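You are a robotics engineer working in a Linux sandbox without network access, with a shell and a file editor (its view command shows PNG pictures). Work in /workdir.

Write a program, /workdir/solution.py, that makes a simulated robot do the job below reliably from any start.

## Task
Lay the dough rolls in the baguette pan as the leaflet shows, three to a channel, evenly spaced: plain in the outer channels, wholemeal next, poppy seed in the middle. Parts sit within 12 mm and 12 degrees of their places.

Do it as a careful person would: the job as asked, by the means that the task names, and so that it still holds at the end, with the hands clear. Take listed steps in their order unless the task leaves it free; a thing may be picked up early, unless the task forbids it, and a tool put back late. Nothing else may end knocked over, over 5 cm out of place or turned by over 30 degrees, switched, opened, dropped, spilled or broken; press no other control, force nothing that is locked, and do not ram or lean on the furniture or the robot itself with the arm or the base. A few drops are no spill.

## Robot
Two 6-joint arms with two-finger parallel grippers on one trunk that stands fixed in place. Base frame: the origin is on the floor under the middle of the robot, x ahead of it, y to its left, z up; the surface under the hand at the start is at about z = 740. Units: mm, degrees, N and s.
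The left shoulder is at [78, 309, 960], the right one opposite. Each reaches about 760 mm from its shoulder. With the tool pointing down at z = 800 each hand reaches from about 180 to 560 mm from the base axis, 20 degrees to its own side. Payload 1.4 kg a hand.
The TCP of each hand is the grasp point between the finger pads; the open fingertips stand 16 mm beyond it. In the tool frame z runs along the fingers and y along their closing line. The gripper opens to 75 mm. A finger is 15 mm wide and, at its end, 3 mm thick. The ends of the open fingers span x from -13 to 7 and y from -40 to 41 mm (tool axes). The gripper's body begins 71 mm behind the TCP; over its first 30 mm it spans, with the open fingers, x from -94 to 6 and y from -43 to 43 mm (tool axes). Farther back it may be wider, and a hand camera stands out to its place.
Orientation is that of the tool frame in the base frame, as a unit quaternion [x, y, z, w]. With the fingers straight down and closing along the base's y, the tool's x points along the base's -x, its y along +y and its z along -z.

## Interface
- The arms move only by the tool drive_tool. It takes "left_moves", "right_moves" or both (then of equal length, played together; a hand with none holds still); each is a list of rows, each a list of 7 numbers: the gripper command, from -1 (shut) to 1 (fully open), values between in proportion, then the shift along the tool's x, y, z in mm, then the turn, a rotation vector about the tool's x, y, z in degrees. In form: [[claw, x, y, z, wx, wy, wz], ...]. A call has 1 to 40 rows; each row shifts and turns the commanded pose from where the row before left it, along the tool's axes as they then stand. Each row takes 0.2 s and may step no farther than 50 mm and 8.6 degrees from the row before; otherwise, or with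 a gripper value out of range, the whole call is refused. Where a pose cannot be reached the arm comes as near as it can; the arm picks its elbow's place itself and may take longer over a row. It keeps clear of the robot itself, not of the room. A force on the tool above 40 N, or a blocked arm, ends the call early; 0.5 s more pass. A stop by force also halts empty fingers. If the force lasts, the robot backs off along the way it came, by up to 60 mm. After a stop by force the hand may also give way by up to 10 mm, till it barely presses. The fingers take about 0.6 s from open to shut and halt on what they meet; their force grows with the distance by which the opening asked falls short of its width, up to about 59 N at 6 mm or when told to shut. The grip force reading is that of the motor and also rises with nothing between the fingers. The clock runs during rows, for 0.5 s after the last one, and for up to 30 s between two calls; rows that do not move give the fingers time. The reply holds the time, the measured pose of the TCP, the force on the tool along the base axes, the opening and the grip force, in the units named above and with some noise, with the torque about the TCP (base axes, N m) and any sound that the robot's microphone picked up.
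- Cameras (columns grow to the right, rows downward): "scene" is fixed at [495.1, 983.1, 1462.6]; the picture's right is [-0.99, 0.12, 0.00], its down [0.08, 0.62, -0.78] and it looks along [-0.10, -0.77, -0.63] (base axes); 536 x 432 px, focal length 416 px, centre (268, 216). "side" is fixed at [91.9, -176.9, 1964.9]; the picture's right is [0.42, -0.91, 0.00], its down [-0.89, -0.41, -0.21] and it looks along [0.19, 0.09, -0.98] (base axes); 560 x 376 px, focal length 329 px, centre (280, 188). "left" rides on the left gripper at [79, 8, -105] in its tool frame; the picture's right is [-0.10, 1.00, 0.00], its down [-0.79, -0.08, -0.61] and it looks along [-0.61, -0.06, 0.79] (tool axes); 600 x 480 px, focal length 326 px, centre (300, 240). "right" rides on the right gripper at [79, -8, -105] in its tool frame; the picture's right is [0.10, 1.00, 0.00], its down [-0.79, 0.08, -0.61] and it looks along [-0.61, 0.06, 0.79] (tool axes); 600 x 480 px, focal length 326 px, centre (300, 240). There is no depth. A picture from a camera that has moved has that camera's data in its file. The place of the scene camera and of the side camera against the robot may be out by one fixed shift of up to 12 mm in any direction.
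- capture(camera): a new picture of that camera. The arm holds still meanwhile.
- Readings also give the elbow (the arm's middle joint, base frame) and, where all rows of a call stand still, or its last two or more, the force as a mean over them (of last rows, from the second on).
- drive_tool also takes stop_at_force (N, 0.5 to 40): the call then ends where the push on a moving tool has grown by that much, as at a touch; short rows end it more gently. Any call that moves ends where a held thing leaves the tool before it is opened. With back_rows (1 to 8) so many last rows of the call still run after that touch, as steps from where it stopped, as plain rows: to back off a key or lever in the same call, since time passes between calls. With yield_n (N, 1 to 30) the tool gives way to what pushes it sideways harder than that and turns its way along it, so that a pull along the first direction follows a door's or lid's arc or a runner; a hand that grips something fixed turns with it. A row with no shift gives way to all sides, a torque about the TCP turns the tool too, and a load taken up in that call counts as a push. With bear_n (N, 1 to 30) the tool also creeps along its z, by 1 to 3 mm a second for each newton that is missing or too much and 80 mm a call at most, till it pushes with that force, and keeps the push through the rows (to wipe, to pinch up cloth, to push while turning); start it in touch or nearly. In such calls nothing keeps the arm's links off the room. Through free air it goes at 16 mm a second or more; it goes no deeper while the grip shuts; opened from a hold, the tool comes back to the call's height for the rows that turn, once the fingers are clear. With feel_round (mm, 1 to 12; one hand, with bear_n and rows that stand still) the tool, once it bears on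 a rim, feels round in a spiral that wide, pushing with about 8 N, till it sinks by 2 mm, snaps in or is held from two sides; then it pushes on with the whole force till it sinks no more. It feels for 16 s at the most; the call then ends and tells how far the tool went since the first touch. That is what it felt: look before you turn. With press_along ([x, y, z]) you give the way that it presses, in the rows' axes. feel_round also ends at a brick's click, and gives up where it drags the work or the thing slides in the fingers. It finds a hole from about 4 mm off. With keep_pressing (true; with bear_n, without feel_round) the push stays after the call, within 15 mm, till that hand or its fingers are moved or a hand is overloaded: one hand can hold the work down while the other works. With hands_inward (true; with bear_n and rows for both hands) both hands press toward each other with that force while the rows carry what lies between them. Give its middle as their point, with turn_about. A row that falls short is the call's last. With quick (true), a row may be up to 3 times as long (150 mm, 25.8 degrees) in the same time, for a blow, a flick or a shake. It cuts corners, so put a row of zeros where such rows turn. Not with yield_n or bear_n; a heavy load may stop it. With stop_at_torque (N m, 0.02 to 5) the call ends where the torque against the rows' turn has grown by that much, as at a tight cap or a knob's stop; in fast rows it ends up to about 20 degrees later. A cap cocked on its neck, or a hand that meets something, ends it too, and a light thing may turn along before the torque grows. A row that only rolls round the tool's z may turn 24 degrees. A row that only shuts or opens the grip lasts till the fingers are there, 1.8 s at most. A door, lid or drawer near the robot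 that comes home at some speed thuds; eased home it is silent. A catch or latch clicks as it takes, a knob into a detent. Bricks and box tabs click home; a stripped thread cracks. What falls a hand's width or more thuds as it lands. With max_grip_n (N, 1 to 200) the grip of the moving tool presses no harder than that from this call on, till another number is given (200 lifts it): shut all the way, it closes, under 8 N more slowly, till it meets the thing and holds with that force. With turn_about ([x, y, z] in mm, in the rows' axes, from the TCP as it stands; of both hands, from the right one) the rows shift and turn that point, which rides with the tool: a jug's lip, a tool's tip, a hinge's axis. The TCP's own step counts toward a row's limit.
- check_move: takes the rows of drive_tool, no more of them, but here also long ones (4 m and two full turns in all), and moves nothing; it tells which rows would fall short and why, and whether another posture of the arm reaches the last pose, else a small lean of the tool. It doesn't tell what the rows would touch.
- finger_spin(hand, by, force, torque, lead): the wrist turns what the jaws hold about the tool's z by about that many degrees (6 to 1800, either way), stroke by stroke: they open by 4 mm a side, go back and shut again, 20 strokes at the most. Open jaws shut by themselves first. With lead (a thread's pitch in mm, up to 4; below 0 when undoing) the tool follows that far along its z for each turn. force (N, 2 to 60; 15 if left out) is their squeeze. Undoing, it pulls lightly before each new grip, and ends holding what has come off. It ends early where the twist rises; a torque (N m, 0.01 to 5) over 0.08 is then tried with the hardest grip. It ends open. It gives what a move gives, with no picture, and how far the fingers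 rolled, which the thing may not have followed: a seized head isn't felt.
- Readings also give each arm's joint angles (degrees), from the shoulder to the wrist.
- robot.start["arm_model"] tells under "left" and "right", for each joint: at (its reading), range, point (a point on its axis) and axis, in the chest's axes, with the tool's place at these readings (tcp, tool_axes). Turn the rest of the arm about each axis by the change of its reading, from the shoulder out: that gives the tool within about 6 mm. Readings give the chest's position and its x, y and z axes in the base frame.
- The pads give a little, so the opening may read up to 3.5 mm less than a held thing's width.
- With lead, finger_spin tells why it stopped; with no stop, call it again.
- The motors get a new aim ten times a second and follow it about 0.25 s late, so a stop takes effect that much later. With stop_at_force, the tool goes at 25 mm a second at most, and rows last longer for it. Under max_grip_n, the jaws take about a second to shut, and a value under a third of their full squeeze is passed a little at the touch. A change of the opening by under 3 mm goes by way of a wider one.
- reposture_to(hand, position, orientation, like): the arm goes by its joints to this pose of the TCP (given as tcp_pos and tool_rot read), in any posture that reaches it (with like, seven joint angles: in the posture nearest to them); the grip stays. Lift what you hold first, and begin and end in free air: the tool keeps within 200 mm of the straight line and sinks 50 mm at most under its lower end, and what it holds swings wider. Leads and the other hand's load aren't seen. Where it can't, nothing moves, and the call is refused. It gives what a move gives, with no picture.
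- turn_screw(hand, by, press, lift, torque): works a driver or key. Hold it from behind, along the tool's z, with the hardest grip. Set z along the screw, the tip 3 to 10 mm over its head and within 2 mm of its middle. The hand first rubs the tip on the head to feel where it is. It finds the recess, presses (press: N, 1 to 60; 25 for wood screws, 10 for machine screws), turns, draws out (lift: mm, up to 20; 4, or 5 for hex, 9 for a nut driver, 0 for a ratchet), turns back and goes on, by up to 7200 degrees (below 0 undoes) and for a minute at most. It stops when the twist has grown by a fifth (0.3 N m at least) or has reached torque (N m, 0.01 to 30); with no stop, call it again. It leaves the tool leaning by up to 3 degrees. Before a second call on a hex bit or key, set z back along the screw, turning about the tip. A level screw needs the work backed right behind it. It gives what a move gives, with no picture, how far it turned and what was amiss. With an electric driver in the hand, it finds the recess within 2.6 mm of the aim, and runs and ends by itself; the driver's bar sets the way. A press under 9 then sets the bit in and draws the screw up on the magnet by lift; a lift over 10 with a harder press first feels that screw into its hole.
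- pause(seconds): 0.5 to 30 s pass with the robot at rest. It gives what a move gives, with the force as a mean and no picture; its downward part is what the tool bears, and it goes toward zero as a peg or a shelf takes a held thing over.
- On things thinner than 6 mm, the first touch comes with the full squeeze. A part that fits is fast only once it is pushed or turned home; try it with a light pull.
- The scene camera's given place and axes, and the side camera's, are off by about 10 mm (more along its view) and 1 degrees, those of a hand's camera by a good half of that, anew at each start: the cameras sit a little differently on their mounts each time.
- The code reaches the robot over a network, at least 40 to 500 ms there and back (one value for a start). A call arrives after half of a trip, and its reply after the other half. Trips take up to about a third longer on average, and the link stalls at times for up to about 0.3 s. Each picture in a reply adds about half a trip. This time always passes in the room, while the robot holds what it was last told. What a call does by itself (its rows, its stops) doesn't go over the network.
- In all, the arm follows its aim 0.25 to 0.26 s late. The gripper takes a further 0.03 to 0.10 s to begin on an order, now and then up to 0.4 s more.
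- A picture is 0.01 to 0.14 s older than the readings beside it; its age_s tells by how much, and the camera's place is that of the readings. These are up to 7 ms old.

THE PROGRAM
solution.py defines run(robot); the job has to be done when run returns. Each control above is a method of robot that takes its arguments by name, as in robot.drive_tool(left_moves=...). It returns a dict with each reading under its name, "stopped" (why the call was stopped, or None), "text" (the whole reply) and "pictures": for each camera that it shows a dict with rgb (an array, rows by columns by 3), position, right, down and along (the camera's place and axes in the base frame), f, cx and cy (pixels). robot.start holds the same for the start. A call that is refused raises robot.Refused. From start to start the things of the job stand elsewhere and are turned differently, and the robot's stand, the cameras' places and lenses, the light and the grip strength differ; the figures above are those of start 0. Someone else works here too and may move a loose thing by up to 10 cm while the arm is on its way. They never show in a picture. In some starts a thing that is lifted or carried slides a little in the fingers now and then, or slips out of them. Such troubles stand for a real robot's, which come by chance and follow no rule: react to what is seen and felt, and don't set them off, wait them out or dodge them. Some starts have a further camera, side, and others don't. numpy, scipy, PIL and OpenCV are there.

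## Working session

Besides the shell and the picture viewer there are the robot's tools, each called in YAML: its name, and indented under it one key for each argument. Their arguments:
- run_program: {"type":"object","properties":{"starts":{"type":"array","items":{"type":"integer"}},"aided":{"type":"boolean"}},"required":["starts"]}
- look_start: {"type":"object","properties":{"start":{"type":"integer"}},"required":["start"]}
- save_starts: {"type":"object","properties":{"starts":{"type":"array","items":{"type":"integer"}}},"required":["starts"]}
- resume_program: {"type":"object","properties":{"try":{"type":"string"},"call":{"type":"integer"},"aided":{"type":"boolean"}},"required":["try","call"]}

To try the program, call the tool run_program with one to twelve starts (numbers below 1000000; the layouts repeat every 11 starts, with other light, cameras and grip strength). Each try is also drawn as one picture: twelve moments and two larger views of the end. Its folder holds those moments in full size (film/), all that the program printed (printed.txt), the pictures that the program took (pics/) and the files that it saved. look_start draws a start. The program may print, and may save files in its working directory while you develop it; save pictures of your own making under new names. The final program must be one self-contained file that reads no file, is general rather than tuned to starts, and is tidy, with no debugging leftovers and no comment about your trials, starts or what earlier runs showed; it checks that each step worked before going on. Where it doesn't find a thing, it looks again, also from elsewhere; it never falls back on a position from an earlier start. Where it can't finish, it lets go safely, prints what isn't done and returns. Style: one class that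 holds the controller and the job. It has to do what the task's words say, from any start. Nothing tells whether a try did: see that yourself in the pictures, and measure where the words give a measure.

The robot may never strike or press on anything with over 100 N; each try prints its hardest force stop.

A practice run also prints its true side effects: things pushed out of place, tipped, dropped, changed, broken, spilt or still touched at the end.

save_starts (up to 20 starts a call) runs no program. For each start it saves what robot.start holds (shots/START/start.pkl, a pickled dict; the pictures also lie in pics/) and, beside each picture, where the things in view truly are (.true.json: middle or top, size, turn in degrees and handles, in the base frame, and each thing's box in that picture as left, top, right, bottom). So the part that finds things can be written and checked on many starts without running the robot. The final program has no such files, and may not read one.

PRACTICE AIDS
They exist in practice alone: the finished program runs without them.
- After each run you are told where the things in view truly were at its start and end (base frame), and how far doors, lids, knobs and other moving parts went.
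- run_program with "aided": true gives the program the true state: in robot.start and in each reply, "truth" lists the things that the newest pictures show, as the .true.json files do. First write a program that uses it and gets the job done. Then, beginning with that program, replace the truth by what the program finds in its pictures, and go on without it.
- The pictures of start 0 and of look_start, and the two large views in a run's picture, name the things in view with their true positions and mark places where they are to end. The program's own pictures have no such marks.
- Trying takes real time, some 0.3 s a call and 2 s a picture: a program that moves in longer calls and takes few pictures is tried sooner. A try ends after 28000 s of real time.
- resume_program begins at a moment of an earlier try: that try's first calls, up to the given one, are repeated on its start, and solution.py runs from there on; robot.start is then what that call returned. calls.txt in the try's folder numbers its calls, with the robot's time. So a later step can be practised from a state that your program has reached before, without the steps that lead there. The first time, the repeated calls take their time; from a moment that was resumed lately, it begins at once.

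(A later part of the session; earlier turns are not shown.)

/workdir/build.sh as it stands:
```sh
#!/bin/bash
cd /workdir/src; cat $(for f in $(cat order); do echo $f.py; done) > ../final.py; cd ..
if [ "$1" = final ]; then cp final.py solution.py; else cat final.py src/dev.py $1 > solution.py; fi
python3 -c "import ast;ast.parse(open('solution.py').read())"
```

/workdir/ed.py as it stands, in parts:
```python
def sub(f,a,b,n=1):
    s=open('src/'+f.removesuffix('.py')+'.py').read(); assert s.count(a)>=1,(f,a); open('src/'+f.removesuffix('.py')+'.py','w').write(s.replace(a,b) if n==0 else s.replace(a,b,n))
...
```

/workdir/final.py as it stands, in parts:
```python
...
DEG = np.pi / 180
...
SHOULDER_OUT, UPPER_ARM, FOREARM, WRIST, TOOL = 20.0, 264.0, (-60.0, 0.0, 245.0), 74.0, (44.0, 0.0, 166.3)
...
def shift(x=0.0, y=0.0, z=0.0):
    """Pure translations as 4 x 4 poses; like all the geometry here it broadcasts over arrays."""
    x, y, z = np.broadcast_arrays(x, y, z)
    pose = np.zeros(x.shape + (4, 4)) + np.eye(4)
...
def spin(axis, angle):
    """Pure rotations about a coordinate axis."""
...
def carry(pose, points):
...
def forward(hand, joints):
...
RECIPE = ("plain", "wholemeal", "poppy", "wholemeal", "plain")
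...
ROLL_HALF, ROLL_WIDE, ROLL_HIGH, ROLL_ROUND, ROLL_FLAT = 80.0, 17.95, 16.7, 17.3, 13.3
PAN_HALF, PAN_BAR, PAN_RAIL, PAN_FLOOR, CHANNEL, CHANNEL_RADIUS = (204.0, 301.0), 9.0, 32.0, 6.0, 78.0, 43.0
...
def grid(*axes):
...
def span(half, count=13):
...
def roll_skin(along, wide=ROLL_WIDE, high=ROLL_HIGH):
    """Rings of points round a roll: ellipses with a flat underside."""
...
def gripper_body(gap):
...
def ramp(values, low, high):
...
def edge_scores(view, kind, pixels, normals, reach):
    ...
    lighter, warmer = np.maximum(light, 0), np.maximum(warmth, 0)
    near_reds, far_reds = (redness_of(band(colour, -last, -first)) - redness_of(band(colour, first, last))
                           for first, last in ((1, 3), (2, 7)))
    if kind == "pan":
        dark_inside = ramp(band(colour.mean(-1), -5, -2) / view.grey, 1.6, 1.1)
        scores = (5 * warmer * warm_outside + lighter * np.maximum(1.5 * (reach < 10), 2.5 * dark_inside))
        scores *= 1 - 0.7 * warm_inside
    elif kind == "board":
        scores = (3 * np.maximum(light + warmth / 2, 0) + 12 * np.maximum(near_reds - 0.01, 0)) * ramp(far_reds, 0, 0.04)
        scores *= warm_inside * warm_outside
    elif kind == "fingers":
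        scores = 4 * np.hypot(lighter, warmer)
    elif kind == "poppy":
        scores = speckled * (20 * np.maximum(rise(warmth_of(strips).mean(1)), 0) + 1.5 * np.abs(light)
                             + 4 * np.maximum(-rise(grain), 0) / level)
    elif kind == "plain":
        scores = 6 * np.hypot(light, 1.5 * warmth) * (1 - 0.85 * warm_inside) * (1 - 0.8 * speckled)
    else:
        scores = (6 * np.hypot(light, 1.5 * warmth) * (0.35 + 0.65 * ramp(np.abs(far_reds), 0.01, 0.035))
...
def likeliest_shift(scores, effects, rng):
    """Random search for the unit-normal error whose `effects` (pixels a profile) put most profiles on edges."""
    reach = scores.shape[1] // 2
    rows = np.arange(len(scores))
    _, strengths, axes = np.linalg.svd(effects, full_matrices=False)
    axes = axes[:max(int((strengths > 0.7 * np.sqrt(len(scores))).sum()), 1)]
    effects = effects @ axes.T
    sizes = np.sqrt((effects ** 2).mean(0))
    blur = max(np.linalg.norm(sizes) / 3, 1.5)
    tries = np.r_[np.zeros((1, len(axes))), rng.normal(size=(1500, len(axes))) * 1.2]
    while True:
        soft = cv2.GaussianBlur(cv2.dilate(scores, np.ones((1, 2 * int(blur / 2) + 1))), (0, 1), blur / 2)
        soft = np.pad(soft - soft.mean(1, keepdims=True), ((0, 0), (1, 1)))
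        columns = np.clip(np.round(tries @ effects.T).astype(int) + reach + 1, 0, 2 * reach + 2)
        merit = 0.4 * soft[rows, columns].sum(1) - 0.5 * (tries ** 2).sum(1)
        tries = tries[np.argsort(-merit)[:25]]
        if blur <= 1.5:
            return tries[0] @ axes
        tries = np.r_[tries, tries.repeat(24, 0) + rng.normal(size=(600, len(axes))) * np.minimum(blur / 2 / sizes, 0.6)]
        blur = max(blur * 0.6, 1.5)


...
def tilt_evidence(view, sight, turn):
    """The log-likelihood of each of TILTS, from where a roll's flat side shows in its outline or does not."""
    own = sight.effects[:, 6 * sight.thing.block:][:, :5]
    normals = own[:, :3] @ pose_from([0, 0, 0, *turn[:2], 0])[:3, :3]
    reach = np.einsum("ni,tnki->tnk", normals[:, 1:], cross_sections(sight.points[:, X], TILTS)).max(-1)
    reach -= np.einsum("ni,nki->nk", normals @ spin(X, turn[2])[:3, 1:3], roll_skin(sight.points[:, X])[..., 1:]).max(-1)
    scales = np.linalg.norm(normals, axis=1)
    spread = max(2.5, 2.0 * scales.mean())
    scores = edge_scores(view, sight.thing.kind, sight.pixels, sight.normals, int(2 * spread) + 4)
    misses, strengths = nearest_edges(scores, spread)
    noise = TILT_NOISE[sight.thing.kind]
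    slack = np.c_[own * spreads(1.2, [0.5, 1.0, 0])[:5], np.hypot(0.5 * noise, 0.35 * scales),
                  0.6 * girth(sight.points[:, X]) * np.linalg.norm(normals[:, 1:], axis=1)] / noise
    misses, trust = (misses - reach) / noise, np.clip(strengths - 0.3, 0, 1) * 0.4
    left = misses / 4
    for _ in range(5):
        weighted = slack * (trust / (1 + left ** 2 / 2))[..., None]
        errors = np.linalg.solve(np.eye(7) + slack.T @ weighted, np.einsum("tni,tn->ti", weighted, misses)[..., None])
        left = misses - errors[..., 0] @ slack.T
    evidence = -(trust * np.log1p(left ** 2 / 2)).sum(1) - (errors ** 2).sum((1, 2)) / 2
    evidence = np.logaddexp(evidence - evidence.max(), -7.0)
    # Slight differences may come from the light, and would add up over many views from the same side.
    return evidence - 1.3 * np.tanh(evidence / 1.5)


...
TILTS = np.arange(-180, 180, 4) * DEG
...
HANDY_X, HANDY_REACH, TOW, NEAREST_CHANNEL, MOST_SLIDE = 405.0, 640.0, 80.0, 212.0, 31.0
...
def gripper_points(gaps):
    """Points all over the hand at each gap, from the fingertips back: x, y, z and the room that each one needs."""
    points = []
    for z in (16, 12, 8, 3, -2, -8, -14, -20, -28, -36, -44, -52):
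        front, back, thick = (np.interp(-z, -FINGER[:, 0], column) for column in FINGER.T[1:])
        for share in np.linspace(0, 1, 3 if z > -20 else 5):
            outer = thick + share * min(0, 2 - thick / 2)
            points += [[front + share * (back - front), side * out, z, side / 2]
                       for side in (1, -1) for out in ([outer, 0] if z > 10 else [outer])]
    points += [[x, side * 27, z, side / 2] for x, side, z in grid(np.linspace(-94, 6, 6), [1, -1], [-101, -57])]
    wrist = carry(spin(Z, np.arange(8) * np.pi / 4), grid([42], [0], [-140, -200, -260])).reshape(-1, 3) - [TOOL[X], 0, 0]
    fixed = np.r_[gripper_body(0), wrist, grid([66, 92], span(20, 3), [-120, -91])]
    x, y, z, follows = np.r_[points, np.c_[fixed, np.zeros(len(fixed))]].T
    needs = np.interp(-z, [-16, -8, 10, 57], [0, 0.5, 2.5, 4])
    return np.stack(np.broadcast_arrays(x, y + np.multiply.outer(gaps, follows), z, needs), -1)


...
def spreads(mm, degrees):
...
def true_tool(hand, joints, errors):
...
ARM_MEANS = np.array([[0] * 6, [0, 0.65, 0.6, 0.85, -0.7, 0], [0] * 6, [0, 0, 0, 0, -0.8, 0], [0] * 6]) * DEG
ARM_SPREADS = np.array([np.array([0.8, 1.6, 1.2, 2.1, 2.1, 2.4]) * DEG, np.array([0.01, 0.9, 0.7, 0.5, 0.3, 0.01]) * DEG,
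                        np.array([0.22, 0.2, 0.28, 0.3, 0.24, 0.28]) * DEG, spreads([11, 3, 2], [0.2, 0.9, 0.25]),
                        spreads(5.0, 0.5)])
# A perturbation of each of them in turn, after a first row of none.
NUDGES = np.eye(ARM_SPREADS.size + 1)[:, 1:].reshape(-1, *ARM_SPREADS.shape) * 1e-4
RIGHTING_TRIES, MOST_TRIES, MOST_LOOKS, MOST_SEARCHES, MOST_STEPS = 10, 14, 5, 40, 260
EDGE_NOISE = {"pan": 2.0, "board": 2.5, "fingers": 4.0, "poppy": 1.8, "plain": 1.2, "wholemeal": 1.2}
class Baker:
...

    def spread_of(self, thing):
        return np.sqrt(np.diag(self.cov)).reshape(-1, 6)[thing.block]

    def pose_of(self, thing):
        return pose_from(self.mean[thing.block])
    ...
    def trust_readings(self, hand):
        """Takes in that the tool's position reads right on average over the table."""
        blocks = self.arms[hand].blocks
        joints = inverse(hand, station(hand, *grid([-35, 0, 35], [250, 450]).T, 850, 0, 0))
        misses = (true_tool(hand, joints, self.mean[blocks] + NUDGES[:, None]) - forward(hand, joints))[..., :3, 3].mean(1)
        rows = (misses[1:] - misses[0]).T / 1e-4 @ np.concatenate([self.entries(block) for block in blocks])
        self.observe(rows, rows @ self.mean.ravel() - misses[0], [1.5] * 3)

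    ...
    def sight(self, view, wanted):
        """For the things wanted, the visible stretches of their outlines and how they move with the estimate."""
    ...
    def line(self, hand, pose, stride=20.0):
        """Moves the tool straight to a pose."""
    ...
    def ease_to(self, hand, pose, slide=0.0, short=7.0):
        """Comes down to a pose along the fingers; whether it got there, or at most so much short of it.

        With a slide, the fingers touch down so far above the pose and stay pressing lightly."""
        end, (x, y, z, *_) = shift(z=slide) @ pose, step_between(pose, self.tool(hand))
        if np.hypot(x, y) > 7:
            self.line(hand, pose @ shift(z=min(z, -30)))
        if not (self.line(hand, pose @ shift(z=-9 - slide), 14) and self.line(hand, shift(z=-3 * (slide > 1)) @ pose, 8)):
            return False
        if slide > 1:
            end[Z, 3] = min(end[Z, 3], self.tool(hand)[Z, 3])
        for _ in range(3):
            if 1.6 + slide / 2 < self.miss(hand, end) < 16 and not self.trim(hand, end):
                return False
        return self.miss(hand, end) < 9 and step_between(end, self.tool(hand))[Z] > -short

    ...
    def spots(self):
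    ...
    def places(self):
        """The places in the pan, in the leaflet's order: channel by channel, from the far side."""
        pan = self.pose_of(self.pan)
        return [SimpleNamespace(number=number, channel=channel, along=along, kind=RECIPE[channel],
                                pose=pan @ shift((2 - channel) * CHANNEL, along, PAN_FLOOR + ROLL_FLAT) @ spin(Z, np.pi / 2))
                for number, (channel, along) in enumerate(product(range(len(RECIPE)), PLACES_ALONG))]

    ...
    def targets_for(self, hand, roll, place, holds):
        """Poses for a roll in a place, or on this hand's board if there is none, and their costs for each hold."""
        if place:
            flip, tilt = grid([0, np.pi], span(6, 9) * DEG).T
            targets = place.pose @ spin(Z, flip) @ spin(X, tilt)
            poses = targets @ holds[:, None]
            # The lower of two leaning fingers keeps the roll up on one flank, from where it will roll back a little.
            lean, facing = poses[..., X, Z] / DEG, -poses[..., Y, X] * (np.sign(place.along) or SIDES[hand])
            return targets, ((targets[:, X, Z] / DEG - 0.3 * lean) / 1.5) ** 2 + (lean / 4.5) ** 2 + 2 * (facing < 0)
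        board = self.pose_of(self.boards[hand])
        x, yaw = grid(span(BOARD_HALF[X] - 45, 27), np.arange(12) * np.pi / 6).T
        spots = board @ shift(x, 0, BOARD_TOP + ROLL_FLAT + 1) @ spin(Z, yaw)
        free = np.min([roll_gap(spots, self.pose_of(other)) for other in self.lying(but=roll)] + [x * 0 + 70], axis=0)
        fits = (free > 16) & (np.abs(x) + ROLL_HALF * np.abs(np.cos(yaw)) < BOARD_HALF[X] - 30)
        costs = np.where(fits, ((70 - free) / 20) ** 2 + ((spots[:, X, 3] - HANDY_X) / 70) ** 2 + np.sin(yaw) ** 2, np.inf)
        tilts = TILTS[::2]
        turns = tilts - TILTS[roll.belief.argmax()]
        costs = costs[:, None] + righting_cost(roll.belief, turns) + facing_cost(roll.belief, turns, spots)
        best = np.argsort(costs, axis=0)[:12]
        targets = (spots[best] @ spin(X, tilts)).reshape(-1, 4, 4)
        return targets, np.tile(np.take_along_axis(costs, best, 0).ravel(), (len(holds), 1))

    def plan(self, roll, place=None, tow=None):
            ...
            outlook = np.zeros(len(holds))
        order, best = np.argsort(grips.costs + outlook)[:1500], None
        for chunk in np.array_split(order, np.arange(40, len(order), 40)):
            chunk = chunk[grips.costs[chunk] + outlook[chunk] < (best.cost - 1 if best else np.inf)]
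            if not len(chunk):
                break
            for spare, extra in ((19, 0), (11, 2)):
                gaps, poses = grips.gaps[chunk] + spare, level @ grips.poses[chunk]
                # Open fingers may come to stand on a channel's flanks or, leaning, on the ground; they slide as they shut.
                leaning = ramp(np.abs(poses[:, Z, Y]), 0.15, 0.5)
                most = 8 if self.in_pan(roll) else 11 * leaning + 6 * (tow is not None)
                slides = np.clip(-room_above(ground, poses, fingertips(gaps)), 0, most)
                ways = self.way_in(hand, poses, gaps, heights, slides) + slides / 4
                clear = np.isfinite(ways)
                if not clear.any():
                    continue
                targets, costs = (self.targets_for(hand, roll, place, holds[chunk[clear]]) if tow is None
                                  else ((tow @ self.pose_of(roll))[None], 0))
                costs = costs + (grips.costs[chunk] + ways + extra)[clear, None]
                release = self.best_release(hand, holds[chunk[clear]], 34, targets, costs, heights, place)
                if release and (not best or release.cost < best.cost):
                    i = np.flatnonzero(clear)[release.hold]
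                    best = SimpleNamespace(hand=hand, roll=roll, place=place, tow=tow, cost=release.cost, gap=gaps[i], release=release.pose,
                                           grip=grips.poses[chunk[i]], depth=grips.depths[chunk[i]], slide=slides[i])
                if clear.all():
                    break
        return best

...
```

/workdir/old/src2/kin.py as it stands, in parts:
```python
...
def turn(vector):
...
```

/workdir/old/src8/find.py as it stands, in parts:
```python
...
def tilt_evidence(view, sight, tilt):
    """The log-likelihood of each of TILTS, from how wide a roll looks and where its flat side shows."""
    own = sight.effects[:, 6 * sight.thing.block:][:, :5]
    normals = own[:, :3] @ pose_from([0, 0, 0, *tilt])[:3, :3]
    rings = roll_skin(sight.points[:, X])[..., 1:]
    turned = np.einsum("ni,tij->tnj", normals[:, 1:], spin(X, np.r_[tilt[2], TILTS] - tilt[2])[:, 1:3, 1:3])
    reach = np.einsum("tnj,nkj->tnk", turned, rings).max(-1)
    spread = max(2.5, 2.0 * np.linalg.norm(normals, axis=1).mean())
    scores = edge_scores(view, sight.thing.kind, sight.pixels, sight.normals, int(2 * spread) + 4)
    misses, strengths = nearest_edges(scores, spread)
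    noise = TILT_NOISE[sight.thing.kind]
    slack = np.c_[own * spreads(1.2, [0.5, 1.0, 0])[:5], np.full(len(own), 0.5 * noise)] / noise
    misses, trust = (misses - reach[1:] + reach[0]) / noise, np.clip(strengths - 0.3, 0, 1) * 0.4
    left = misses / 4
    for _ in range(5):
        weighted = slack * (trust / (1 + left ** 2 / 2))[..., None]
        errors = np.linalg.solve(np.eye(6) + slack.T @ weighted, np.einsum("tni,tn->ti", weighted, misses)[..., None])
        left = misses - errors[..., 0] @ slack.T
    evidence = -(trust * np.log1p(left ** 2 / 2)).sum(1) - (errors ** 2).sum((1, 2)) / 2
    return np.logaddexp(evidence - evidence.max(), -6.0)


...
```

```bash
cd /workdir && cat src/c6.py; cat src/dev.py | head -120
```

```text
    # ---- Handling rolls.

    def holds(self, hand):
        return 16 < self.reply[hand + "_finger_gap"] < 42

    def carry_out(self, plan):
        hand = plan.hand
        plan.roll.tries += 1
        plan.roll.restings += not plan.place and self.ready(plan.roll) and not self.in_pan(plan.roll)
        if plan.slide:
            self.loosen(self.boards[hand], spreads([3, 1.5, 0], [0.4, 0, 0]))
        if not self.grasp(plan):
            return
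        if plan.tow is not None:
            self.tow(hand, plan.tow)
            return
        self.back_off(hand)
        if self.check_hold(hand):
            self.put(hand, plan.place)

    def tow(self, hand, way):
        """Draws the held roll nearer, with the fingertips lifted over the board's edge on the way."""
        start = self.tool(hand)
        for pose in (shift(z=2 * BOARD_TOP) @ start, shift(z=BOARD_TOP) @ way @ start, way @ start):
            self.line(hand, pose, 10)
        self.let_go(hand)

    def grasp(self, plan):
        """Takes hold of a roll; False, with the hand open and clear, if that did not work."""
        hand, roll, arm = plan.hand, plan.roll, self.arms[plan.hand]
        arm.gap = plan.gap

        def beside(back):
            return self.level_pose(roll) @ plan.grip @ shift(z=-back)

        if not self.travel(hand, self.joints_for(hand, beside(HOVER))):
            return self.withdraw(hand)
        self.look(hand)
        if without([roll], self.rolls):
            return False
        arrived = self.line(hand, beside(32))
        self.look(hand)
        leeway = max(plan.depth + 3.8, plan.slide / 2, 2)
        if without([roll], self.rolls) or not arrived or not self.ease_to(hand, beside(0), plan.slide, leeway):
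            return self.withdraw(hand)
        # Fingers that press hard on the ground would jam as they shut.
        if self.reply[hand + "_force"][Z] > 9:
            self.line(hand, shift(z=1) @ self.tool(hand), 5)
        self.set_gap(hand, 0.0)
        if not self.holds(hand):
            roll.slips += 1
            self.set_gap(hand, plan.gap)
            return self.withdraw(hand, roll)
        x, _, z, yaw, pitch, tilt = values_of(np.linalg.inv(self.tool(hand)) @ self.pose_of(roll))
        self.set_block(roll.block, [x, 0, z, np.round(yaw / np.pi) * np.pi, pitch, tilt],
                       spreads([2, 0.5, 2], [2, 4, 0.01]))
        arm.held, arm.first_gap, arm.taken_at = roll, self.reply[hand + "_finger_gap"], self.tool(hand)
        return True

    def withdraw(self, hand, touched=None):
        self.back_off(hand)
        if touched:
            self.loosen(touched, spreads([5, 5, 1], [5, 1, 0]))
        self.look(hand)
        if touched:
            touched.doubted, touched.looks = True, 0
        return False

    def loosen(self, thing, spread):
        index = np.arange(6) + 6 * thing.block
        self.cov[index, index] += spread ** 2

    def check_hold(self, hand):
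        """Measures how the roll lies in the fingers; False if it has slipped out."""
        arm = self.arms[hand]
        roll = arm.held
        if self.holds(hand):
            self.loosen(roll, spreads([5, 0.2, 2], [0.5, 6, 0]))
            self.look(hand)
            self.feel_tilt(hand)
            return True
        arm.held, arm.slips, roll.looks, roll.slips = None, arm.slips + 1, 0, roll.slips + 1
        self.lose(roll, self.tool(hand)[:3, 3], False)
        self.set_gap(hand, 75.0)
        self.look(hand, search=True)
        return False

    def feel_tilt(self, hand):
        """Doubts the held roll's tilt if the fingers have closed farther than they should on it."""
        arm, gap = self.arms[hand], self.reply[hand + "_finger_gap"]
        roll, hold = arm.held, np.linalg.inv(self.pose_of(arm.held))
        square = abs(hold[X, 3]) < 16 and abs(hold[Z, Y]) < 0.13
        if square and arm.first_gap < UPRIGHT_GAP and self.tilt_known(roll):
            roll.belief = roll.belief - 12 * (np.abs(wrapped(TILTS - TILTS[roll.belief.argmax()], np.pi)) < 9 * DEG)
            roll.belief = np.maximum(roll.belief, roll.belief.max() - 3)
        elif gap < max(arm.first_gap - 0.55, UPRIGHT_GAP * square) and self.tilt_known(roll):
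            roll.belief = tilt_prior(TILTS[roll.belief.argmax()], 9 * DEG, 0.02)

    def release_plan(self, hand, place):
        """Where to let go of the held roll: in its place, else on the board, else where it was taken from.

        One that is held too deep to touch down in its channel goes to the board, to be gripped anew."""
        arm, gap = self.arms[hand], self.reply[hand + "_finger_gap"]
        roll, holds, heights = arm.held, np.linalg.inv(self.pose_of(arm.held))[None], self.obstacles(self.lying())
        for goal in (self.places()[place.number], None) if place and self.tilt_known(roll) else (None,):
            release = self.best_release(hand, holds, gap, *self.targets_for(hand, roll, goal, holds), heights, goal)
            if release and goal and release.drop > 1.2 and roll.restings < 2 and roll.slips < 2:
                roll.restings += 1
            elif release:
                return release
        return SimpleNamespace(pose=shift(z=4) @ arm.taken_at, place=None)

    def put(self, hand, place):
        """Lays the held roll down, after a last look from just above at how it lies in the fingers."""
        release, seated = self.release_plan(hand, place), False
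        for last_chance in (False, False, False, False, True):
            above = release.pose @ shift(z=-40)
            if self.holds(hand) and np.linalg.norm(step_between(self.tool(hand), above)) > 45:
                self.travel(hand, self.joints_for(hand, release.pose @ shift(z=-HOVER)))
            arrived = self.holds(hand) and self.line(hand, above)
            if not self.check_hold(hand):
                return
            anew = self.release_plan(hand, release.place)
            steady = arrived and np.abs(step_between(release.pose, anew.pose)).max() < 12
            if steady or last_chance:
                gap = self.reply[hand + "_finger_gap"]
                down = self.ease_to(hand, (anew if steady else release).pose)
                seated = down and steady and anew.place and self.seat(hand, anew.pose)
                if down or last_chance or self.reply[hand + "_finger_gap"] < gap - 3:
                    break
                self.unseen += 5 * self.around(release.pose[:3, 3])
                anew = self.release_plan(hand, None)
            release = anew
            self.back_off(hand)
        self.lower(hand)
        self.let_go(hand, seated)

    def lower(self, hand):
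        """Takes the held roll straight down if it is still well above what lies under it."""
        x, y, z, yaw, _, _ = values_of(self.tool(hand) @ self.pose_of(self.arms[hand].held))
        height = z - resting(self.heights(self.lying()), x, y, yaw)[0]
        if height > 30 and self.holds(hand):
            self.line(hand, shift(z=6 - height) @ self.tool(hand), 10)

    def seat(self, hand, pose):
        """Rocks the held roll sideways under a light push, so that it sinks to the middle of its channel.

        Let go against one flank, it would roll down that and end up tilted. A bent arm is stiffer and needs less."""
        size = np.interp(read_joints(hand, self.reply)[ELBOW] / DEG, [115, 150], [1, 0.5])
        x, y, _ = self.pose_of(self.pan)[:3, :1] * [0, 3.5, -3.5, 2.5, -2.5, 0]
        return self.drive(hand, self.joints_for(hand, shift(size * x, size * y, size * -5) @ pose), 4)

    def let_go(self, hand, seated=False):
        """Opens the fingers a little, draws back and looks at how the roll has come to lie."""
        arm = self.arms[hand]
        roll = arm.held
        if not self.holds(hand):
            self.back_off(hand)
            self.check_hold(hand)
            return
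        values = values_of(self.tool(hand) @ self.pose_of(roll))
        gap = self.reply[hand + "_finger_gap"]
        if seated:
            self.set_gap(hand, gap + 5)
        arm.gap = gap + OPENING
        self.line(hand, shift(z=3) @ self.tool(hand))
        arm.held, roll.looks = None, 0
        roll.belief = settled(roll.belief, values[TILT] - TILTS[roll.belief.argmax()], abs(self.tool(hand)[Z, Y]))
        self.mean[roll.block] = values
        if self.in_pan(roll) and not seated and roll.tries < 6:
            roll.belief = tilt_prior(0, 25 * DEG, 0.2)
        z, pitch, _ = self.rest_of(roll)
        self.set_block(roll.block, [*values[:2], z, values[YAW], pitch, TILTS[roll.belief.argmax()]],
                       spreads([3, 3, 1], [3, 1.5, 0.01]))
        self.back_off(hand)
        self.look(hand)

    # ---- The job.

    def make_room(self):
        """Slides the pan outward a little if its near channel lies too close under the robot for a hand."""
        farthest = self.mean[self.pan.block, X] + MOST_SLIDE
        for _ in range(3):
            way = min(NEAREST_CHANNEL - self.places()[-1].pose[X, 3], farthest - self.mean[self.pan.block, X])
            if way > 5:
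                self.slide_pan(self.nearer_hand(self.pose_of(self.pan)), way)

    def slide_pan(self, hand, way):
        """Sets the shut fingers into a channel, pushes the pan along by its flank and measures where it has got to."""
        def fingers_at(across, height):
            return (self.pose_of(self.pan) @ shift(across, 0, height + FINGERTIP)
                    @ pointing_down(-SIDES[hand] * np.pi / 2))

        self.arms[hand].gap = 1.0
        if not self.travel(hand, self.joints_for(hand, fingers_at(5, 20 + HOVER))):
            return
        self.look(hand)
        if self.ease_to(hand, fingers_at(5, 17)):
            moved, height = 0.0, 6.0
            for across in np.arange(25, 130, 7):
                pushed = self.drive(hand, [self.joints_for(hand, fingers_at(across, height))], 4)
                x, _, z, _ = np.linalg.inv(self.pose_of(self.pan)) @ self.tool(hand) @ [0, 0, FINGERTIP, 1]
                moved = max(x - z - FLANK_FOOT - FINGER_GIVE, 0)
                if not pushed or moved > way - 4 or z > PAN_RAIL or abs(self.reply[hand + "_force"][X]) > 25:
                    break
                # The soft arm lets the fingers ride up the flank.
                height = np.clip(height - 0.6 * (z - 18), -12, height)
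            self.mean[self.pan.block, X] += moved
            self.drive(hand, [self.joints_for(hand, fingers_at(10, 26))], 8)
            self.loosen(self.pan, spreads([7, 3, 0], [1, 0, 0]))
        self.back_off(hand)
        for name, (*posture, gap) in product(SIDES, STATIONS[1:3]):
            self.arms[name].gap = gap
            self.travel(name, inverse(name, station(name, *posture)))
            self.look(name)

    def inspect(self):
        """Looks at every place in the pan once more."""
        points = np.array([place.pose[:3, 3] for place in self.places()])
        left = np.ones(len(points))
        for _ in range(7):
            if left.max() < 0.5:
                break
            self.look_from_best(lambda view, eyes: self.sight_quality(view, eyes, points, 65) @ left)
            left *= 1 - self.sight_quality(self.last_view, self.last_view.eye, points, 55)

    def fill_pan(self):
        """Looks for missing rolls for a while, does what can be done, and ends after an inspection finds no more."""
        inspected, patience = False, 8
        for _ in range(MOST_STEPS):
            step = None if patience and self.missing() else self.next_step()
            if step and step.hand:
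                hopes, inspected = self.hopes().sum(), False
                self.carry_out(step)
                patience = 4 * (self.hopes().sum() > hopes)
            elif step:
                self.study(step.roll)
            elif patience and self.missing():
                patience -= 1
                self.seek_rolls()
            elif self.searches < MOST_SEARCHES and self.missing():
                for roll in self.lost if self.searches % 8 == 0 else []:
                    self.suspect(roll)
                self.searches += 1
                self.seek_rolls()
            elif not inspected:
                self.inspect()
                inspected = True
            else:
                break

    def clear_away(self, hand):
        """Lays down a roll that is still in the fingers and takes the hand clear."""
        if self.arms[hand].held:
            self.put(hand, None)
        self.park(hand)

    def run(self):
        troubles = (self.robot.Refused, ArithmeticError, ValueError)
        try:
            if self.survey():
                self.make_room()
                self.fill_pan()
        except troubles as trouble:
            print("Stopped early:", trouble)
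        for hand in sorted(SIDES, key=lambda name: not self.arms[name].held):
            with suppress(*troubles):
                self.clear_away(hand)
        places = self.still_to_do(lenient=True)[1] if self.pan else None
        if places is None:
            print("Not done: the pan was not found.")
        elif places:
            print("Not done: no roll lies right in", ", ".join(
                f"channel {place.channel + 1} at {place.along:.0f} mm" for place in places))
        elif any(roll.tries >= RIGHTING_TRIES for roll in self.rolls):
            print("All rolls lie in their places, but one of them may not be upright.")
        else:
            print("All rolls lie in their places.")


def run(robot):
    Baker(robot).run()


# ======== development harness
import pickle as _pickle, time as _time, traceback as _tb
np.set_printoptions(precision=1, suppress=True, linewidth=200)
TRACE = []; LIMIT = [380]
class Enough(BaseException): pass
class Logged:
    def __init__(self, robot):
        self._r = robot; self.Refused = robot.Refused; self.start = robot.start; self.log = [('start', {}, robot.start)]
        self.truth = robot.start.get('truth', []); self.pics = 0
    def __getattr__(self, name):
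        def call(**kw):
            try: r = getattr(self._r, name)(**kw)
            except self.Refused as e:
                self.log.append((name, kw, {'refused': str(e)})); TRACE.append(f'   REFUSED {name} {e}'); raise
            self.log.append((name, kw, {**r, 'pictures': {c: {**p, 'rgb': None} for c, p in r.get('pictures', {}).items()}}))
            if self.pics > LIMIT[0]: raise Enough()
            if name == 'capture': self.truth = r.get('truth', []); self.pics += 1
            if r.get('stopped') or 'out of reach' in r['text']:
                TRACE.append(f"   STOP call {len(self.log)-1} {r['stopped']} " + ' '.join(l for l in r['text'].split('\n') if 'reach' in l)[:200])
            elif 'sound' in r['text'] or 'heard' in r['text']:
                TRACE.append('   SOUND ' + ' '.join(l for l in r['text'].split('\n') if 'sound' in l or 'heard' in l)[:100])
            return r
        return call
def _axis(t): return np.array(t['centre'], float) - [0, 0, 1.7 * np.cos(t['tilt'] * DEG)]
def _vs(B, roll):
    arm = [h for h, a in B.arms.items() if a.held is roll]
    pose = (B.tool(arm[0]) if arm else np.eye(4)) @ B.pose_of(roll); m = values_of(pose)
    tilt = '' if roll.belief is None else f' t{m[5]/DEG:.0f}({chance_near(roll.belief, TILTS[roll.belief.argmax()], 9*DEG):.2f})'
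    s = f'{roll.kind[:2]}{m[:3].round()} y{m[3]/DEG:.0f} p{m[4]/DEG:.0f}{tilt}'
    T = [t for t in B.robot.truth if 'roll' in t['name']]
    if T:
        t = min(T, key=lambda t: np.linalg.norm(_axis(t) - m[:3]))
        s += f" |err{m[:3]-_axis(t)} y{wrapped(m[3]-t['yaw']*DEG, np.pi)/DEG:.0f} T{t['tilt']}"
    return s
def _say(B, text): TRACE.append(f"{B.reply['time']:6.1f} c{len(B.robot.log)-1} p{B.robot.pics} {text}")
def _wrap(name, before=None, after=None):
    f = getattr(Baker, name, None)
    if f is None: return
    def g(self, *a, **k):
        if before: before(self, *a, **k)
        t0 = _time.process_time(); r = f(self, *a, **k); self.took = _time.process_time() - t0
        if after: after(self, r, *a, **k)
        return r
    setattr(Baker, name, g)
def _map(B, r, *a):
    if not r: return _say(B, 'map failed')
    p = [t for t in B.robot.start.get('truth', []) if 'pan' in t['name']]
    _say(B, f'map pan {B.mean[B.pan.block,:2]} y{B.mean[B.pan.block,3]/DEG:.1f} true {p[0]["centre"] if p else ""} rolls {len(B.rolls)}')
def _tool(B, hand):
    t = B.tool(hand); return f'{t[:3,3]} lean{np.arcsin(t[Z,Y])/DEG:.0f} pitch{np.arcsin(t[Z,X])/DEG:.0f}'
def _step(B, s, *a):
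    if not s: _say(B, f'no step ({B.took:.0f}s); rolls {len(B.rolls)} todo {[p.number for p in B.still_to_do()[1]]}')
    elif not s.hand: _say(B, f'STUDY {_vs(B, s.roll)} ({B.took:.0f}s)')
    else:
        g = B.level_pose(s.roll) @ s.grip
        _say(B, f"PLAN {s.hand} {_vs(B, s.roll)} -> {s.place.number if s.place else 'board' if s.tow is None else 'tow'} try{s.roll.tries} cost{s.cost:.1f} s{s.grip[X,3]:.0f} lean{np.arcsin(g[Z,Y])/DEG:.0f} pitch{np.arcsin(g[Z,X])/DEG:.0f} depth{s.depth:.1f} gap{s.gap:.0f} slide{s.slide:.0f} elbow{B.joints_for(s.hand, g)[2]/DEG:.0f} ({B.took:.0f}s)")
def _look(B, view, hand, *a, **k):
    S = getattr(view, 'sights', []); near = min(B.rolls, key=lambda r: -1 if r is B.arms[hand].held else 1e9 if any(r is x.held for x in B.arms.values()) else np.linalg.norm(B.mean[r.block,:3] - B.tool(hand)[:3,3]), default=None)
    f = ' '.join(f'{s.thing.kind[:2]}{s.found.mean()*100:.0f}' + ('?' if getattr(s.thing, 'doubted', 0) else '') + ('*' if s.thing is near else '') for s in S)
    _say(B, f"  look {hand[0]} n{len(B.rolls)} [{f}] {_vs(B, near) if near else ''}")
def _forget(B, t):
    if any(t is r for r in B.rolls) and B.pan: _say(B, f'  forget {_vs(B, t)}')
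_wrap('map_table', after=_map); _wrap('next_step', after=_step); _wrap('look', after=_look); _wrap('forget', before=_forget)
_wrap('ease_to', after=lambda B, r, hand, pose, *a, **k: _say(B, f"  ease {r} miss{B.tool(hand)[:3,3]-pose[:3,3]} {_tool(B, hand)} F{np.array(B.reply[hand+'_force'])}"))
_wrap('set_gap', after=lambda B, r, hand, gap: _say(B, f"  gap {gap:.0f} -> {r}"))
_wrap('grasp', after=lambda B, r, plan: _say(B, f"  pick {r} gap {B.reply[plan.hand+'_finger_gap']}"))
_wrap('seek_rolls', before=lambda B: _say(B, 'seek'))
_wrap('slide_pan', after=lambda B, r, *a: _say(B, f'slid {a} pan {B.mean[B.pan.block,:2]} y{B.mean[B.pan.block,3]/DEG:.1f} true {[(t["name"], t["centre"], t["yaw"]) for t in B.robot.truth if "roll" not in t["name"]]}'))
def _modes(b):
    c = chances(b); out = []
    for _ in range(3):
        i = np.argmax([c[np.abs(wrapped(TILTS - t)) < 13 * DEG].sum() + c[j] for j, t in enumerate(TILTS)]); m = np.abs(wrapped(TILTS - TILTS[i])) < 13 * DEG
        if c[m].sum() > 0.02: out.append(f'{TILTS[i]/DEG:.0f}:{c[m].sum():.2f}')
        c = c * ~m
    return ' '.join(out)
def _studied(B, r, roll):
    if without([roll], B.rolls): return
    e = (np.linalg.inv(B.level_pose(roll)) @ B.last_view.eye)[:3, 3]; s = [s for s in B.last_view.sights if s.thing is roll]
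    _say(B, f"  studied from {np.arctan2(-e[1], e[2])/DEG:.0f} r{np.linalg.norm(e):.0f} found {s[0].found.mean() if s else 0:.2f} share {s[0].share if s else 0:.2f} -> {_modes(roll.belief)} | {_vs(B, roll).split('|')[-1]}")
_wrap('study', after=_studied)
def _guard(name):
    f = getattr(Baker, name)
    def g(self, *a):
        try: return f(self, *a)
        except Exception: TRACE.append(_tb.format_exc()); raise
    setattr(Baker, name, g)
for _n in ('survey', 'make_room', 'fill_pan', 'clear_away'): _guard(_n)
def _true_roll(B, p): return min((t for t in B.reply.get('truth', []) if 'roll' in t['name']), key=lambda t: np.linalg.norm(np.array(t['centre']) - p), default=None)
def _state(B, hand, tag):
    t = _true_roll(B, B.tool(hand)[:3, 3])
    if t: _say(B, f"  {tag} T{t['tilt']} at {t['centre']} tool {B.tool(hand)[:3,3]} F{np.array(B.reply[hand+'_force'])}")
_wrap('seat', before=lambda B, hand, pose: _state(B, hand, 'seat0'), after=lambda B, r, hand, pose: _state(B, hand, 'seat1'))
_wrap('drive', after=lambda B, r, hand, goals, *a, **k: _state(B, hand, 'pressed') if a == (4,) else None)
_wrap('back_off', before=lambda B, hand: _state(B, hand, 'back') if not B.arms[hand].held else None)
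_wrap('inspect', before=lambda B: _say(B, 'inspect'))
def _table(B):
    out = []; pan = getattr(B.robot, 'true_pan', None)
    for place in B.places():
        R = [r for r in B.rolls if np.linalg.norm((B.pose_of(r) - place.pose)[:2, 3]) < 40]
        if R: out.append(f"{place.number}:{(B.pose_of(R[0]) - place.pose)[:2, 3]}")
    _say(B, 'estimated offsets ' + ' '.join(out))
def run(robot):
    L = Logged(robot); B = Baker(L); run.B = B
    try: B.run()
    except Enough: print('picture limit')
    except Exception: TRACE.append(_tb.format_exc()); print(_tb.format_exc()[-900:])
    if B.pan: _table(B)
    if type(robot).__name__ != 'Replay':
        _pickle.dump(L.log, open('log.pkl', 'wb')); open('trace.txt', 'w').write('\n'.join(TRACE) + '\n')
```

```bash
cd /workdir && mkdir -p old/src14 && cp src/* old/src14/ && cat ed.py && ./build.sh && awk 'length>120{print FILENAME": "FNR": "length}' src/{geo,vis,shapes,edge,find,plan,c1,c2,c3,c4,c5,c6}.py; python3 -m pyflakes final.py 2>&1 | head
```

```text
def sub(f,a,b,n=1):
    s=open('src/'+f.removesuffix('.py')+'.py').read(); assert s.count(a)>=1,(f,a); open('src/'+f.removesuffix('.py')+'.py','w').write(s.replace(a,b) if n==0 else s.replace(a,b,n))
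def cut(f,start,end,new):
    s=open('src/'+f.removesuffix('.py')+'.py').read(); i=s.index(start); j=s.index(end,i+1) if end else len(s); open('src/'+f.removesuffix('.py')+'.py','w').write(s[:i]+new+s[j:])
src/edge.py: 39: 121
src/edge.py: 84: 121
src/find.py: 133: 121
src/plan.py: 40: 122
src/c1.py: 37: 121
src/c1.py: 112: 123
src/c3.py: 81: 122
src/c5.py: 8: 125
src/c5.py: 92: 123
src/c5.py: 124: 123
src/c5.py: 138: 140
python3.13: No module named pyflakes
```

```bash
cd /workdir && cat > e55.py <<'EOF'
from ed import *
sub('edge','''        scores = (3 * np.maximum(light + warmth / 2, 0) + 12 * np.maximum(near_reds - 0.01, 0)) * ramp(far_reds, 0, 0.04)
        scores *= warm_inside * warm_outside
''','''        scores = 3 * np.maximum(light + warmth / 2, 0) + 12 * np.maximum(near_reds - 0.01, 0)
        scores *= ramp(far_reds, 0, 0.04) * warm_inside * warm_outside
''')
sub('edge','''        tries = np.r_[tries, tries.repeat(24, 0) + rng.normal(size=(600, len(axes))) * np.minimum(blur / 2 / sizes, 0.6)]
''','''        scatter = rng.normal(size=(600, len(axes))) * np.minimum(blur / 2 / sizes, 0.6)
        tries = np.r_[tries, tries.repeat(24, 0) + scatter]
''')
sub('find','''    reach -= np.einsum("ni,nki->nk", normals @ spin(X, turn[2])[:3, 1:3], roll_skin(sight.points[:, X])[..., 1:]).max(-1)
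''','''    rings = roll_skin(sight.points[:, X])[..., 1:]
    reach -= np.einsum("ni,nki->nk", normals @ spin(X, turn[2])[:3, 1:3], rings).max(-1)
''')
sub('plan','''    wrist = carry(spin(Z, np.arange(8) * np.pi / 4), grid([42], [0], [-140, -200, -260])).reshape(-1, 3) - [TOOL[X], 0, 0]
    fixed = np.r_[gripper_body(0), wrist, grid([66, 92], span(20, 3), [-120, -91])]
''','''    wrist = carry(shift(-TOOL[X]) @ spin(Z, np.arange(8) * np.pi / 4), grid([42], [0], [-140, -200, -260]))
    fixed = np.r_[gripper_body(0), wrist.reshape(-1, 3), grid([66, 92], span(20, 3), [-120, -91])]
''')
sub('c1','''ARM_SPREADS = np.array([np.array([0.8, 1.6, 1.2, 2.1, 2.1, 2.4]) * DEG, np.array([0.01, 0.9, 0.7, 0.5, 0.3, 0.01]) * DEG,
                        np.array([0.22, 0.2, 0.28, 0.3, 0.24, 0.28]) * DEG, spreads([11, 3, 2], [0.2, 0.9, 0.25]),
                        spreads(5.0, 0.5)])
''','''ARM_SPREADS = np.array([np.array([0.8, 1.6, 1.2, 2.1, 2.1, 2.4]) * DEG,
                        np.array([0.01, 0.9, 0.7, 0.5, 0.3, 0.01]) * DEG,
                        np.array([0.22, 0.2, 0.28, 0.3, 0.24, 0.28]) * DEG,
                        spreads([11, 3, 2], [0.2, 0.9, 0.25]),
                        spreads(5.0, 0.5)])
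''')
sub('c1','''        misses = (true_tool(hand, joints, self.mean[blocks] + NUDGES[:, None]) - forward(hand, joints))[..., :3, 3].mean(1)
''','''        tools = true_tool(hand, joints, self.mean[blocks] + NUDGES[:, None])
        misses = (tools - forward(hand, joints))[..., :3, 3].mean(1)
''')
sub('c3','''        if not (self.line(hand, pose @ shift(z=-9 - slide), 14) and self.line(hand, shift(z=-3 * (slide > 1)) @ pose, 8)):
            return False
''','''        for goal, stride in ((pose @ shift(z=-9 - slide), 14), (shift(z=-3 * (slide > 1)) @ pose, 8)):
            if not self.line(hand, goal, stride):
                return False
''')
sub('c5','''        pan = self.pose_of(self.pan)
        return [SimpleNamespace(number=number, channel=channel, along=along, kind=RECIPE[channel],
                                pose=pan @ shift((2 - channel) * CHANNEL, along, PAN_FLOOR + ROLL_FLAT) @ spin(Z, np.pi / 2))
''','''        level = self.pose_of(self.pan) @ shift(z=PAN_FLOOR + ROLL_FLAT)
        return [SimpleNamespace(number=number, channel=channel, along=along, kind=RECIPE[channel],
                                pose=level @ shift((2 - channel) * CHANNEL, along) @ spin(Z, np.pi / 2))
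''')
sub('c5','''        costs = np.where(fits, ((70 - free) / 20) ** 2 + ((spots[:, X, 3] - HANDY_X) / 70) ** 2 + np.sin(yaw) ** 2, np.inf)
        tilts = TILTS[::2]
''','''        costs = ((70 - free) / 20) ** 2 + ((spots[:, X, 3] - HANDY_X) / 70) ** 2 + np.sin(yaw) ** 2
        costs, tilts = np.where(fits, costs, np.inf), TILTS[::2]
''')
sub('c5','''# Open fingers may come to stand on a channel's flanks or, leaning, on the ground; they slide as they shut.''',
'''# Open fingers may stand on a channel's flanks or, leaning, on the ground; they slide as they shut.''')
sub('c5',''' gap=gaps[i], release=release.pose,''',''' gap=gaps[i],''')
EOF
python3 e55.py && ./build.sh && awk 'length>120{print FILENAME": "FNR": "length}' final.py; python3 - <<'EOF'
import ast,re
src=open('/workdir/final.py').read()
tree=ast.parse(src)
names=[n.name for n in ast.walk(tree) if isinstance(n,(ast.FunctionDef,ast.ClassDef))]
for n in tree.body:
    if isinstance(n,ast.Assign):
        for t in n.targets:
            names+= [x.id for x in ast.walk(t) if isinstance(x,ast.Name)]
for n in names:
    if len(re.findall(r'\b'+n+r'\b',src))<2: print('unused',n)
attrs=set(re.findall(r'(\w+)=',src))
for a in attrs:
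    if len(re.findall(r'\b'+a+r'\b',src))<2: print('once',a)
EOF
wc final.py
```

```text
unused __init__
unused spread_of
once borderValue
once indexing
once max_grip_n
once borderType
once returnPoints
once full_matrices
  2003  12853 105842 final.py
```

```bash
cd /workdir && grep -n "spread_of" src/*.py *.py | grep -v "^final\|^solution" | head; python3 - <<'EOF'
import os; os.chdir('/workdir')
from ed import *
sub('c1','''    def spread_of(self, thing):
        return np.sqrt(np.diag(self.cov)).reshape(-1, 6)[thing.block]

''','')
EOF
./build.sh
```

```text
src/c1.py:92:    def spread_of(self, thing):
sv2.py:4:    if base: print('pans',B.mean[base.block,[0,1,3]]*[1,1,1/DEG],B.mean[t.block,[0,1,3]]*[1,1,1/DEG],'sd',B.spread_of(t)[[0,1,3]]*[1,1,1/DEG],[x['centre'] for x in T if 'pan' in x['name']])
tk.py:9:        if old is None or np.abs(m[:3]-old).max()>.8: print(c,h,m[:3],m[3:]/DEG,'in pan',rel[:3],'sd',B.spread_of(R[0])[:3]); old=m[:3].copy()
```

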